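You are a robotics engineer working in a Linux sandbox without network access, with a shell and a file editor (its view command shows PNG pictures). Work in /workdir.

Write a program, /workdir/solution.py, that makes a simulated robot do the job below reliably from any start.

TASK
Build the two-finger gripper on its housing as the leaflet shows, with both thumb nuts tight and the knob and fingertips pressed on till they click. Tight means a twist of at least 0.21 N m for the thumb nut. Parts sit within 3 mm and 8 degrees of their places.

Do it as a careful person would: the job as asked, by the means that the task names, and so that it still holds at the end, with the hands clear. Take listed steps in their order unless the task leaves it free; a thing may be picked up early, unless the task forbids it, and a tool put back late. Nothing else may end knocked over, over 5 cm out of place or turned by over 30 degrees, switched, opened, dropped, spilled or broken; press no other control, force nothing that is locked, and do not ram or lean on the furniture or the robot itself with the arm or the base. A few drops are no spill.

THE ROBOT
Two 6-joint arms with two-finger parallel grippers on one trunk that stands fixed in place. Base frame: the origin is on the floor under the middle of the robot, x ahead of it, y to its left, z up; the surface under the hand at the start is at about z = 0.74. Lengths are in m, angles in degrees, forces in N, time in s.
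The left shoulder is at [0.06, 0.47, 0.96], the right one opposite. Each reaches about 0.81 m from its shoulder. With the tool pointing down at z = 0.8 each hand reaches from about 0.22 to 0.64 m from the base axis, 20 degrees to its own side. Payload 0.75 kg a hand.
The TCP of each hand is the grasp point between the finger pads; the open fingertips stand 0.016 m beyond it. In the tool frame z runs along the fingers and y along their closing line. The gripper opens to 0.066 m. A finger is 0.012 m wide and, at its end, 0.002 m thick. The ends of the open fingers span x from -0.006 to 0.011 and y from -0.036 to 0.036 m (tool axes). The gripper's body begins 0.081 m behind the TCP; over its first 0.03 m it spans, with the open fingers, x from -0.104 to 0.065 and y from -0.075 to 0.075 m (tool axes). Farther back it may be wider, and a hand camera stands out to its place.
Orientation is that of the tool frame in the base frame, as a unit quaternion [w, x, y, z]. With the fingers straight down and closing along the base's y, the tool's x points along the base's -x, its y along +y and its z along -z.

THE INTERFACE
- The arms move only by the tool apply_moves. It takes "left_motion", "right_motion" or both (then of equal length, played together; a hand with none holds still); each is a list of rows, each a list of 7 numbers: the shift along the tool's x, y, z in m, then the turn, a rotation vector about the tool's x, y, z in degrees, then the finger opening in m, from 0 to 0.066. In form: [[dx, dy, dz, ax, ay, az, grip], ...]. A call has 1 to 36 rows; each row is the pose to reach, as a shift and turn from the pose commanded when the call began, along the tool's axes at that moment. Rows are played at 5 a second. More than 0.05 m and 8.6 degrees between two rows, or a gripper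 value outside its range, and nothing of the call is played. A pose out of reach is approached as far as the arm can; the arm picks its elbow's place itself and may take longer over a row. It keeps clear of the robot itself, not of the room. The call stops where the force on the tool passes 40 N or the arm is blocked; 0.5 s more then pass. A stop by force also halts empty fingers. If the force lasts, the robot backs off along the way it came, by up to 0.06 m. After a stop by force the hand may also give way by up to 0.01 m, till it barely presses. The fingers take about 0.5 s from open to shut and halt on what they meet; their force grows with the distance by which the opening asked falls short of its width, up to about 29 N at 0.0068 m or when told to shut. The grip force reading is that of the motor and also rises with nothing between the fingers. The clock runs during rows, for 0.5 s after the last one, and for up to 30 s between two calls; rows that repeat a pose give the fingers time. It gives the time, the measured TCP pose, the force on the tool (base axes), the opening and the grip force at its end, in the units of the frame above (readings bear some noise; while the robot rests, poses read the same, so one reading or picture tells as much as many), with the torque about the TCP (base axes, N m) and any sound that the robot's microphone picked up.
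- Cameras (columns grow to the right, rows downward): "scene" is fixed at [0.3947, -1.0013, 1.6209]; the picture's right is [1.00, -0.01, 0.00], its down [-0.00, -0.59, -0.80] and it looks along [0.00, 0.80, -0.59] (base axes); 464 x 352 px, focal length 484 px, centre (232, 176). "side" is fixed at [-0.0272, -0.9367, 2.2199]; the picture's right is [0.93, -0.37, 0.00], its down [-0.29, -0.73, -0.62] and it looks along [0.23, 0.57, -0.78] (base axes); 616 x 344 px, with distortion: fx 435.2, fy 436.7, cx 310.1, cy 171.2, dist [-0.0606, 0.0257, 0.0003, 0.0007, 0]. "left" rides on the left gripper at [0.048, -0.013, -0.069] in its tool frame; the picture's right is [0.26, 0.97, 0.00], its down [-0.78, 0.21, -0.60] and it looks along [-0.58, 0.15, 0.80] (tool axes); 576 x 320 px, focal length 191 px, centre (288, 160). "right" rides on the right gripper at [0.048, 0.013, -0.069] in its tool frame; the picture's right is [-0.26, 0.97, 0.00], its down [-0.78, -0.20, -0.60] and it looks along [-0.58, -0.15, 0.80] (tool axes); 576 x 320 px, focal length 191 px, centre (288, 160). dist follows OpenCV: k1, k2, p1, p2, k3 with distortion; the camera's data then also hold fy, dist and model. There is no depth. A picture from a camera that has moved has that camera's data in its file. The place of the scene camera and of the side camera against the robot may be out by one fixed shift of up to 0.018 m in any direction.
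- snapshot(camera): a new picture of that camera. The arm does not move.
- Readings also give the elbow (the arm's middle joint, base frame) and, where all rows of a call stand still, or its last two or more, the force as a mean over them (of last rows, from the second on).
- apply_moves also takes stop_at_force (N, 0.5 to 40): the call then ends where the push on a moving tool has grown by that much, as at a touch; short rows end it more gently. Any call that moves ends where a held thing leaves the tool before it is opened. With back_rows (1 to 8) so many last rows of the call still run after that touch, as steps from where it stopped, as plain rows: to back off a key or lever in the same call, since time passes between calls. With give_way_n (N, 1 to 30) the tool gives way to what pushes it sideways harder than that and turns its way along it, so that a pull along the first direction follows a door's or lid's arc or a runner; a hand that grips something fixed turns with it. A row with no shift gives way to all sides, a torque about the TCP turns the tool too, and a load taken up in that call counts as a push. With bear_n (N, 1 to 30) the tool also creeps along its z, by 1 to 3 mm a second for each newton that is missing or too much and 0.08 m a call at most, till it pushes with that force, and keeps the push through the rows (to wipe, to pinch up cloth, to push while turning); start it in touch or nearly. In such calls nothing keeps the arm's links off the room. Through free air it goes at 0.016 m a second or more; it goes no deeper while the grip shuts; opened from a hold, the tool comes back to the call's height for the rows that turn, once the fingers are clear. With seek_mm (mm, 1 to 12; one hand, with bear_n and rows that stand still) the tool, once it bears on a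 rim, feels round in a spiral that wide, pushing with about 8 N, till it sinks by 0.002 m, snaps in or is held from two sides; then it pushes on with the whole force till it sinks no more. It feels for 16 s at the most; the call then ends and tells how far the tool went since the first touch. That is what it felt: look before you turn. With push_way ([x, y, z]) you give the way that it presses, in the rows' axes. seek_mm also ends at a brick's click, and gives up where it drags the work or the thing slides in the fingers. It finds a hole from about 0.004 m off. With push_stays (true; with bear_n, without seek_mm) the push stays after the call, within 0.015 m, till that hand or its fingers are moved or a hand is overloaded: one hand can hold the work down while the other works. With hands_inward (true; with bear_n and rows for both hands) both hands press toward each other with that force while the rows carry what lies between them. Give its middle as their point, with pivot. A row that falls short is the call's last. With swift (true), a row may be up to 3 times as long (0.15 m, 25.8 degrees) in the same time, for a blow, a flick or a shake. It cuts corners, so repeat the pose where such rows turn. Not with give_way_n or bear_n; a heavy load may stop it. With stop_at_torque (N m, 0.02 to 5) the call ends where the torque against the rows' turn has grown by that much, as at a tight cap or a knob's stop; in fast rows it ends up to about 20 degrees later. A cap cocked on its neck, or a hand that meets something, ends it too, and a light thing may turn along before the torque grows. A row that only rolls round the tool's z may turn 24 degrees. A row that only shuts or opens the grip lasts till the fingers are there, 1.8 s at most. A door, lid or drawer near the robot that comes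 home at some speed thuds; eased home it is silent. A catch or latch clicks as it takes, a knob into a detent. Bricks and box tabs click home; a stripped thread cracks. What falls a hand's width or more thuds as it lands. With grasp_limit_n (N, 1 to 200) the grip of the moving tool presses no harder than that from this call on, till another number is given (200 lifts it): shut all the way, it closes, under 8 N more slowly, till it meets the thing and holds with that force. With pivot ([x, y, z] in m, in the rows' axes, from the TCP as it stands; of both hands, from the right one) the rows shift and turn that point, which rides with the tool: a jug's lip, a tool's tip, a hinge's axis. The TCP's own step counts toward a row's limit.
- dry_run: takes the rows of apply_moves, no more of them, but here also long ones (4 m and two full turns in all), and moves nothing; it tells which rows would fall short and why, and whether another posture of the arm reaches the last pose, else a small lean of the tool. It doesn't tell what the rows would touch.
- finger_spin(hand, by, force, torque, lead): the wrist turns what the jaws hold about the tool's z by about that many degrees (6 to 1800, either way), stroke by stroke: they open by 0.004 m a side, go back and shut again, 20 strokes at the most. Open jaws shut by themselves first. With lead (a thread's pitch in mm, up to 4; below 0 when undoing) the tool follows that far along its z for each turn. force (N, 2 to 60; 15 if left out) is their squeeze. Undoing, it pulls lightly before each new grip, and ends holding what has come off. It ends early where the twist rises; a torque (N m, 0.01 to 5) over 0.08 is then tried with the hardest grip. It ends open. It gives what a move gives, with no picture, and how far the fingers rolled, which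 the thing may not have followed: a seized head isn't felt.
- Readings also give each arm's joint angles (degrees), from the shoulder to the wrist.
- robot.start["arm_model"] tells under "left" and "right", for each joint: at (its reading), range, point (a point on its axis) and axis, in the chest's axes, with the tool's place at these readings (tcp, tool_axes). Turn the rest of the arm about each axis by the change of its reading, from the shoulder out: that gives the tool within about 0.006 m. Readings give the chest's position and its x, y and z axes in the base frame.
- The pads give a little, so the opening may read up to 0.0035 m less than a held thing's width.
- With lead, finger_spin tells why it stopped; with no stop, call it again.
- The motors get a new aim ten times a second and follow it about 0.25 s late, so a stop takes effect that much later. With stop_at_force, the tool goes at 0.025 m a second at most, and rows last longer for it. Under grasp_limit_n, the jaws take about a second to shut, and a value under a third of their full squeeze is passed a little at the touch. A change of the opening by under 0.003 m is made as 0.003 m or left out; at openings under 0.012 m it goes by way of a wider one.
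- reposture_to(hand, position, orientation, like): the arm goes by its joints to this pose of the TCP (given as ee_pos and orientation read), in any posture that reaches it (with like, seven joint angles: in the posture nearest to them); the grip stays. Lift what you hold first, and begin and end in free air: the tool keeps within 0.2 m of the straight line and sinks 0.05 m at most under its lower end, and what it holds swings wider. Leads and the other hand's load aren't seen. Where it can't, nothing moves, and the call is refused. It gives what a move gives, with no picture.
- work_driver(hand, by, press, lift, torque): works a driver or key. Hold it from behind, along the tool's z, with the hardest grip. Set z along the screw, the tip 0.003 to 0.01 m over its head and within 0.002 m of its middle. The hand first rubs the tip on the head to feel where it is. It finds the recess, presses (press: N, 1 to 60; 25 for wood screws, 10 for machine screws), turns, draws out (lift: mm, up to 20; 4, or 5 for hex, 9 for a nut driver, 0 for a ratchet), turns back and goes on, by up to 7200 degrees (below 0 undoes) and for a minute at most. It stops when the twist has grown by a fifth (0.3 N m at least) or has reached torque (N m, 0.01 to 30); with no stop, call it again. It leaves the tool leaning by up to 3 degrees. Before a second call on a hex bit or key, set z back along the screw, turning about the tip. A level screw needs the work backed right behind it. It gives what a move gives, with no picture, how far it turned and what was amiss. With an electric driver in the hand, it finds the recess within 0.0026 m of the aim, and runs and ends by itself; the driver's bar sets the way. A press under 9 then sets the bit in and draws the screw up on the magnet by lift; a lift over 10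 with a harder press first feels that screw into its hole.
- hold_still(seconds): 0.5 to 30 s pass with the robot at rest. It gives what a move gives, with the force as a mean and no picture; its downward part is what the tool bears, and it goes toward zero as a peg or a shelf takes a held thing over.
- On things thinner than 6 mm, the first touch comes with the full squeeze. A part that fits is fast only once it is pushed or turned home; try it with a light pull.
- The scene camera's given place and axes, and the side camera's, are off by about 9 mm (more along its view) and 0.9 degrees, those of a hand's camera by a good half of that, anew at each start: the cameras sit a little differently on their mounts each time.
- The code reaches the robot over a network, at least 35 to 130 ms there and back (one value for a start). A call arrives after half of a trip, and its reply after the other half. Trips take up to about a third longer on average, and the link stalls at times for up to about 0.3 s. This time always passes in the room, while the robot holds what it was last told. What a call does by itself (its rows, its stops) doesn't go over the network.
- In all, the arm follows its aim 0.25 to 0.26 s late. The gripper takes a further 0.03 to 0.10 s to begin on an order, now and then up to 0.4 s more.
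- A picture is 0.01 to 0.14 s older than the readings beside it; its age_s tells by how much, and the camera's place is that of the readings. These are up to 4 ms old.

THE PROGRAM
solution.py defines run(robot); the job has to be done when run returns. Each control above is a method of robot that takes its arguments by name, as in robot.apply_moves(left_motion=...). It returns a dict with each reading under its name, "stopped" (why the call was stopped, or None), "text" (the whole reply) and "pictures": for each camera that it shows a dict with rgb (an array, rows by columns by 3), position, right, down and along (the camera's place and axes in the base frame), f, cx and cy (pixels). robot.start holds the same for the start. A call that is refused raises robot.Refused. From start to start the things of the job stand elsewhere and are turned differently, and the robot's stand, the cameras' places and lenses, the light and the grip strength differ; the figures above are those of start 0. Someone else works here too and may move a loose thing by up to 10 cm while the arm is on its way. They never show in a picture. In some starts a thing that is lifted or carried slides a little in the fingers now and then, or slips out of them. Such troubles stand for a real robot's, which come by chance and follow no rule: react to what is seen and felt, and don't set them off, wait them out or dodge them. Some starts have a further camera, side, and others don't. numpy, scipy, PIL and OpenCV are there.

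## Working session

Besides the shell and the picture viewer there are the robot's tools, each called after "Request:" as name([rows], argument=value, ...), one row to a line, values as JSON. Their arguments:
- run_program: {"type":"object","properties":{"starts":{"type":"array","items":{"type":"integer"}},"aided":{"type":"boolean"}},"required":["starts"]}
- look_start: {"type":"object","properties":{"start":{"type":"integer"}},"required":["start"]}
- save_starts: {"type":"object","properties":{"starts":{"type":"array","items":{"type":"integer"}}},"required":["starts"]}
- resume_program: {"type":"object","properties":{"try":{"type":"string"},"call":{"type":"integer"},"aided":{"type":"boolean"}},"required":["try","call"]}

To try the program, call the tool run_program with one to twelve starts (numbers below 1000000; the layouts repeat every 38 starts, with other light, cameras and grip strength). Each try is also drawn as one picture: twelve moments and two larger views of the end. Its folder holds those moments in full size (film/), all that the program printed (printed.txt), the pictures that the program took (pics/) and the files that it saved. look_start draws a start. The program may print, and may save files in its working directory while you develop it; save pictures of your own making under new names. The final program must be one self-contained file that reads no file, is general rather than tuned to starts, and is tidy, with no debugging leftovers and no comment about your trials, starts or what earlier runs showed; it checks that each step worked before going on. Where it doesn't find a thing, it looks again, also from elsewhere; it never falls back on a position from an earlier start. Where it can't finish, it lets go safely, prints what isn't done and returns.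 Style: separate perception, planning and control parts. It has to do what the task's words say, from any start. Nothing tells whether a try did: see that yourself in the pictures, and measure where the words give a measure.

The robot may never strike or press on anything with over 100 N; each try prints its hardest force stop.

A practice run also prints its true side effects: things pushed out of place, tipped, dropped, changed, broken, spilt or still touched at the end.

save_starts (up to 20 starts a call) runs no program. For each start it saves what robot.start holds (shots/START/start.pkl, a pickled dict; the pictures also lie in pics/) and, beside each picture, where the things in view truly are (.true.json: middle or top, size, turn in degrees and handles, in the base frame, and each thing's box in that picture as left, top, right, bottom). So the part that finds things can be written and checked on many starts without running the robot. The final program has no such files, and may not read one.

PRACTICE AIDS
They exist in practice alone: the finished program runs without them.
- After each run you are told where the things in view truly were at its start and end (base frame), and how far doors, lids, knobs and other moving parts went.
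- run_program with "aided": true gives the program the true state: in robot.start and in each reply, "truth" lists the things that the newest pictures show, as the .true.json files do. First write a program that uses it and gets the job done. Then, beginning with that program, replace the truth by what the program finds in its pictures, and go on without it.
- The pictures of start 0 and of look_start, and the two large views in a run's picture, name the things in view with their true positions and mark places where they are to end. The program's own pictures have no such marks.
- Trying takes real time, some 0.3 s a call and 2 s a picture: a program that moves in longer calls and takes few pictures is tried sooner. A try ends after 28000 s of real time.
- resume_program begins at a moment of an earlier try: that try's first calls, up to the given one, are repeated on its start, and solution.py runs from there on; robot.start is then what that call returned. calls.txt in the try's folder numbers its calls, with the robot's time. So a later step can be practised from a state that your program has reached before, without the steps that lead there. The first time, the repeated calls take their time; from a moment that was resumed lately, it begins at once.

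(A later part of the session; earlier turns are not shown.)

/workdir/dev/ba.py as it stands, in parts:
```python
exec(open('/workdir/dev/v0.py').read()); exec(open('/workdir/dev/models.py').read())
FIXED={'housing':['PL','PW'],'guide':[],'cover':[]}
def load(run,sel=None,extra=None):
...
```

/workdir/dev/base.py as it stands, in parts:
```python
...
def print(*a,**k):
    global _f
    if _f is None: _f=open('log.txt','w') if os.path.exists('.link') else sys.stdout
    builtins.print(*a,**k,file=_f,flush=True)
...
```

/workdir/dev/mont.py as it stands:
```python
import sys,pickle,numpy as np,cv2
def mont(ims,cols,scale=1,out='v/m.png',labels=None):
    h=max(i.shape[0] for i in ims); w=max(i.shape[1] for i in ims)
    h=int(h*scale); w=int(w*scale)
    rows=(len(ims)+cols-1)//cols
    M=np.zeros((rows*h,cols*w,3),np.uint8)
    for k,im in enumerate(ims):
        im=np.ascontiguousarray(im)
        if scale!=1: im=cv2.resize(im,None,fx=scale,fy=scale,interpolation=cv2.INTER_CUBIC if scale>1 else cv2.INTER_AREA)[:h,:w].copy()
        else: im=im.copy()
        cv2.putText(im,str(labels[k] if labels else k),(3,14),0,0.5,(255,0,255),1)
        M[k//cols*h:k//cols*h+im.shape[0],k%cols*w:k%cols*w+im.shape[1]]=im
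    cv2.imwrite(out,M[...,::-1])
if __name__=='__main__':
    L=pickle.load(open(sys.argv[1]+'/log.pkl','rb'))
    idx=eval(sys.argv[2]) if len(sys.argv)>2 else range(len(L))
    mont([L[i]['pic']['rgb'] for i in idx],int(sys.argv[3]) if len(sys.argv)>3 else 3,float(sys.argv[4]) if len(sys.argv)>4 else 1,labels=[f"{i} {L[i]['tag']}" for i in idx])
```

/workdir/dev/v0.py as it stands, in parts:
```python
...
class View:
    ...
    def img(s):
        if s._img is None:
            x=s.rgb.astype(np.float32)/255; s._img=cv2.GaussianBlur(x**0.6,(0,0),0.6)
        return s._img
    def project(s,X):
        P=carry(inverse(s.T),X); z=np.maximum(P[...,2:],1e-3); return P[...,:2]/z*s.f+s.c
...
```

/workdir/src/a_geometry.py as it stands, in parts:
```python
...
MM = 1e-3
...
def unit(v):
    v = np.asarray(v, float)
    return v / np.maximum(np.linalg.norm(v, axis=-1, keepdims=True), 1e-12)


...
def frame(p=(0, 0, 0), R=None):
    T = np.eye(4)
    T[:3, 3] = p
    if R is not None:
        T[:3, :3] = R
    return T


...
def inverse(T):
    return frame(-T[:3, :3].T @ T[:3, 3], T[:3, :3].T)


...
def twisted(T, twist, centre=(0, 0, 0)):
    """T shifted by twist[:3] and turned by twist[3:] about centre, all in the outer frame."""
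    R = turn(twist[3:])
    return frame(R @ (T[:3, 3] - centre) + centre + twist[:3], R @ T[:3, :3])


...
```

View /workdir/v/m.png

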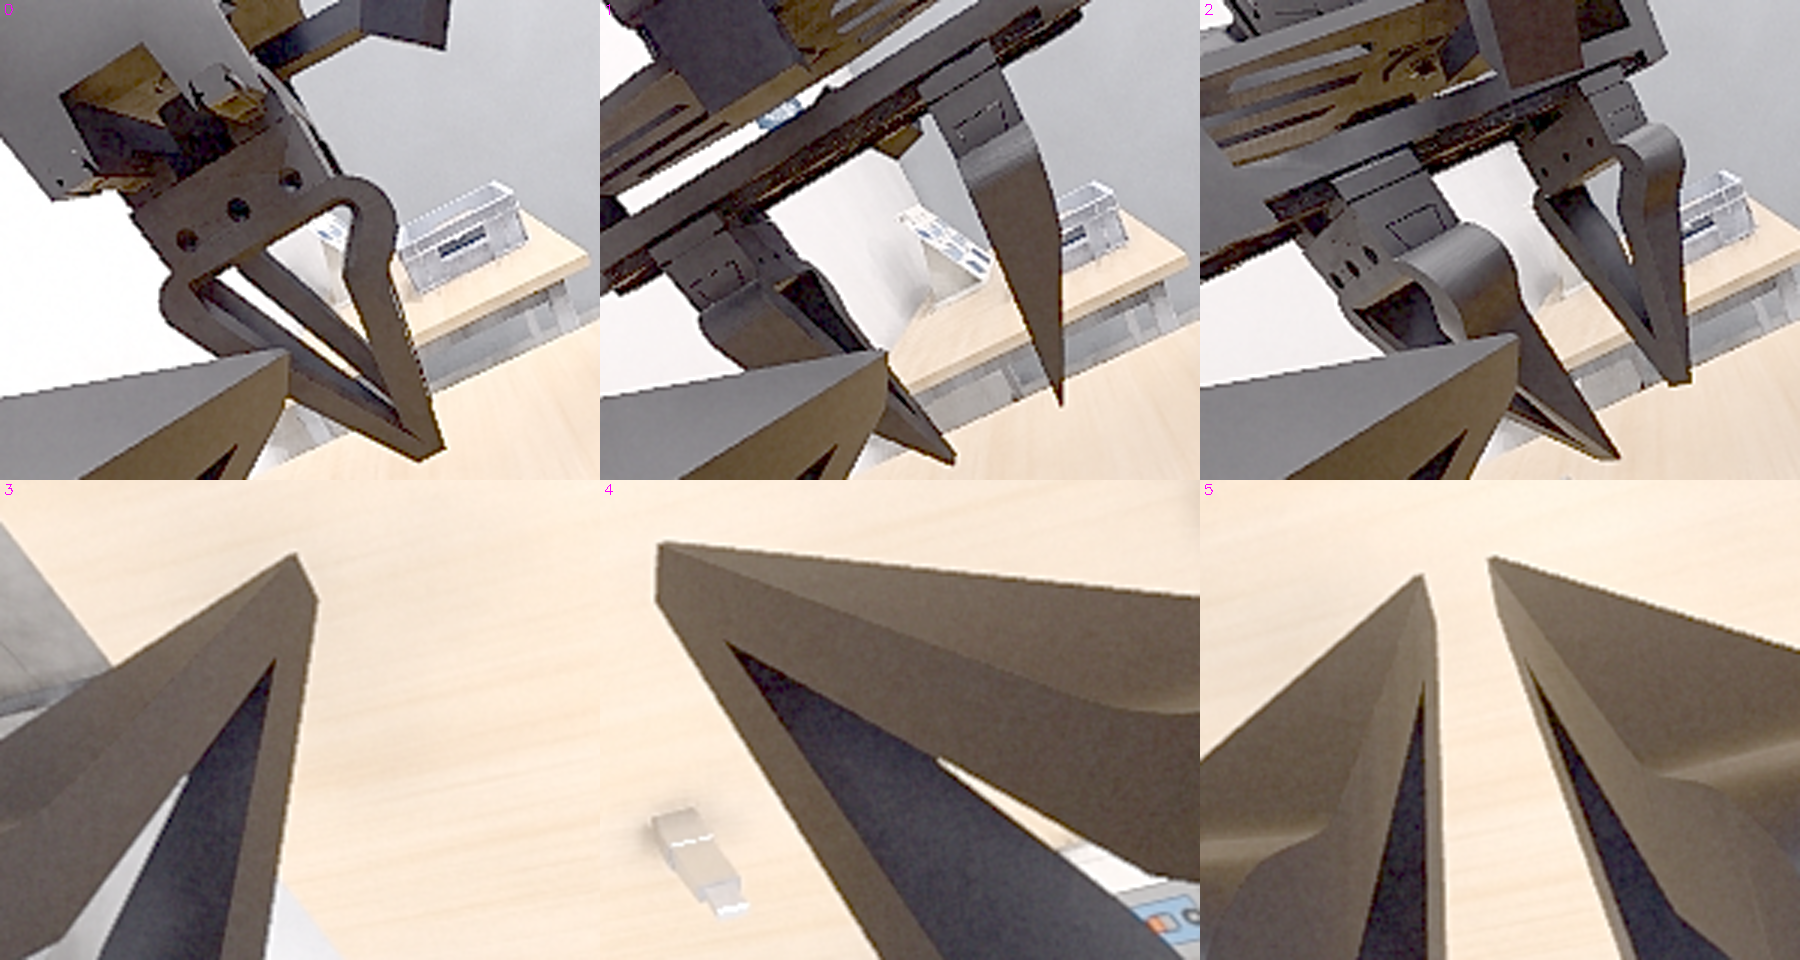

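```bash
cd /workdir; cat > dev/t6.py <<'E'
exec(open('/workdir/dev/v0.py').read())
from scipy.optimize import least_squares
def q2R(q): return Rotation.from_quat([q[1],q[2],q[3],q[0]]).as_matrix()
names='xa xb t0 ze xa1 xb1 yi yo y0'.split(); p0=np.array([-1,5,1,16,-16,16,1.5,12,0.])
def lines(p,g,s):
    xa,xb,t0,ze,xa1,xb1,yi,yo,y0=p; h=g*500+y0; Z=-30
    P=lambda x,y,z:np.array([x,s*(h+y),z])*MM
    seg=[(P(xb,t0,ze),P(xb1,yo,Z),0.05,0.7,12),(P(xa,0,ze),P(xb,0,ze),0.25,0.75,3),(P(xa,0,ze),P(xa1,yi,Z),0.05,0.9,12)]
    return seg
V=[]
for r in ('012_start15','012_start4','012_start7'):
    for l in pickle.load(open(f'runs/{r}/log.pkl','rb'))[:10]:
        v=View(l['pic']); v.M=inverse(frame(l['p'],l['R']))@v.T; v.key=(r,l['side']); v.g=l['g']; V.append(v)
        g=cv2.GaussianBlur(v.rgb.max(2).astype(np.float32),(0,0),0.7); m=g<0.36*np.percentile(g,90)
        cs=cv2.findContours(m.astype(np.uint8),cv2.RETR_EXTERNAL,cv2.CHAIN_APPROX_NONE)[0]; c=np.vstack([c[:,0] for c in cs if len(c)>300]).astype(float)
        from scipy.spatial import cKDTree
        v.c_=c; v.tree=cKDTree(c)
keys=sorted({v.key for v in V})
for k in keys: print(k,np.mean([v.M[:3] for v in V if v.key==k],0).round(4).tolist())
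def samples(x,v):
    i=keys.index(v.key); M=np.mean([u.M for u in V if u.key==v.key],0); v.T=twisted(M,x[9+6*i:15+6*i]*[MM,MM,MM,1/57.3,1/57.3,1/57.3],M[:3,3])
    U=[];N=[]
    for s in(1,-1):
        for j,(a,b,t0,t1,n) in enumerate(lines(x[:9],v.g,s)):
            if j==2 and s*v.M[1,3]>0 and v.g<0.04: continue
            if j==1 and v.g<0.03: continue
            uv=v.project(a+(b-a)*np.linspace(t0,t1,n)[:,None]); t=unit(uv[-1]-uv[0]); U.append(uv); N.append(np.tile([-t[1],t[0]],(n,1)))
    return np.vstack(U),np.vstack(N)
x=np.r_[p0,np.zeros(36)]
for it,sc in enumerate((10,8,6,4,3,2,1,1,.5,.5)):
    obs=[]
    for v in V:
        U,N=samples(x,v)
        if sc>1.5: obs.append(v.c_[v.tree.query(U)[1]])
        else:
            o=np.arange(-4,4.01,.25); xy=(U[:,None]+N[:,None]*o[None,:,None]).astype(np.float32); pr=cv2.remap(v.img.mean(2),xy[...,0],xy[...,1],1); G=np.abs(pr[:,2:]-pr[:,:-2])**3
            obs.append(U+N*((G*o[1:-1]).sum(1)/(G.sum(1)+1e-12))[:,None])
    def res(x):
        r=[]
        for v,o in zip(V,obs):
            U,N=samples(x,v); r.append(((U-o)*N).sum(1)/sc)
        r=np.concatenate(r); r=np.sign(r)*np.sqrt(np.log1p(r**2))
        return np.r_[r,(x[:9]-p0)/[5,5,1,.3,9,9,3,6,.3],x[9:]/np.tile([3,3,3,.5,.5,.5],6)]
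    S=least_squares(res,x,max_nfev=4); x=S.x; print(sc,np.median(np.abs(S.fun))*sc,dict(zip(names,x[:9].round(2).tolist())))
print(x[9:].reshape(6,6).round(2))
ims=[]
for v in V[0:10:3]+V[11:20:3]+V[20:22]:
    im=cv2.resize(v.rgb[70:270,100:480],None,fx=1.5,fy=1.5)
    for u in samples(x,v)[0]: cv2.circle(im,tuple(np.round((u-[100,70])*1.5).astype(int).tolist()),1,(0,255,0),-1)
    ims.append(im)
mont(ims,3)
E
time python3 dev/t6.py
```

```text
('012_start15', 'left') [[0.2555, -0.7757, -0.577, 0.0484], [0.9668, 0.2053, 0.1521, -0.0127], [0.0005, -0.5967, 0.8024, -0.0694]]
('012_start15', 'right') [[-0.2569, -0.7755, -0.5767, 0.0492], [0.9664, -0.2054, -0.1542, 0.0132], [0.0011, -0.597, 0.8022, -0.0693]]
('012_start4', 'left') [[0.2554, -0.7765, -0.576, 0.0473], [0.9668, 0.2054, 0.1519, -0.013], [0.0004, -0.5957, 0.8032, -0.0694]]
('012_start4', 'right') [[-0.2565, -0.7764, -0.5757, 0.0465], [0.9665, -0.2056, -0.1533, 0.0116], [0.0006, -0.5958, 0.8031, -0.0695]]
('012_start7', 'left') [[0.2561, -0.7754, -0.5772, 0.0471], [0.9667, 0.2054, 0.1529, -0.0122], [-0.0, -0.5972, 0.8021, -0.0694]]
('012_start7', 'right') [[-0.2558, -0.7753, -0.5775, 0.0459], [0.9667, -0.2061, -0.1515, 0.013], [-0.0016, -0.597, 0.8022, -0.0694]]
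10 1.4777338525586061 {'xa': 0.21, 'xb': 4.09, 't0': 0.39, 'ze': 15.89, 'xa1': -16.6, 'xb1': 24.4, 'yi': 3.87, 'yo': 11.61, 'y0': 0.32}
8 0.8129685017234233 {'xa': -0.4, 'xb': 5.62, 't0': 0.63, 'ze': 15.9, 'xa1': -16.47, 'xb1': 21.94, 'yi': 4.14, 'yo': 17.64, 'y0': 0.31}
6 0.37019117993397876 {'xa': -0.74, 'xb': 7.2, 't0': 1.03, 'ze': 15.9, 'xa1': -16.74, 'xb1': 19.09, 'yi': 4.19, 'yo': 19.2, 'y0': 0.41}
4 0.25271289222944093 {'xa': -0.96, 'xb': 7.8, 't0': 1.08, 'ze': 15.88, 'xa1': -17.18, 'xb1': 18.31, 'yi': 4.26, 'yo': 19.88, 'y0': 0.5}
3 0.24178214709045287 {'xa': -1.12, 'xb': 7.92, 't0': 1.06, 'ze': 15.87, 'xa1': -17.33, 'xb1': 18.16, 'yi': 4.32, 'yo': 20.15, 'y0': 0.55}
2 0.24617207270235772 {'xa': -1.22, 'xb': 8.0, 't0': 0.99, 'ze': 15.87, 'xa1': -17.43, 'xb1': 18.03, 'yi': 4.31, 'yo': 20.49, 'y0': 0.58}
1 0.11229372047821613 {'xa': -1.21, 'xb': 8.55, 't0': 1.83, 'ze': 15.85, 'xa1': -17.37, 'xb1': 17.97, 'yi': 4.48, 'yo': 21.71, 'y0': 0.06}
1 0.11244669372258659 {'xa': -1.21, 'xb': 8.56, 't0': 1.81, 'ze': 15.85, 'xa1': -17.38, 'xb1': 17.95, 'yi': 4.48, 'yo': 21.82, 'y0': 0.05}
0.5 0.10715933624702009 {'xa': -1.07, 'xb': 8.62, 't0': 1.96, 'ze': 15.84, 'xa1': -17.57, 'xb1': 17.95, 'yi': 4.62, 'yo': 22.08, 'y0': -0.01}
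0.5 0.10437408596205074 {'xa': -1.07, 'xb': 8.61, 't0': 1.97, 'ze': 15.84, 'xa1': -17.58, 'xb1': 17.97, 'yi': 4.62, 'yo': 22.02, 'y0': -0.01}
[[ 4.44 -1.62  1.19  0.3  -0.14 -0.23]
 [ 0.93 -9.98  5.42 -0.03  0.35  0.05]
 [-2.39 -0.48  0.58  0.23 -0.03  0.08]
 [-0.44 -2.34  4.25  0.57 -0.26 -0.25]
 [-1.52  0.63  1.16 -0.38  0.25 -0.43]
 [-2.34  2.43  2.3   0.18  0.13  0.18]]
real	0m10.451s
user	0m13.533s
sys	0m0.159s
```

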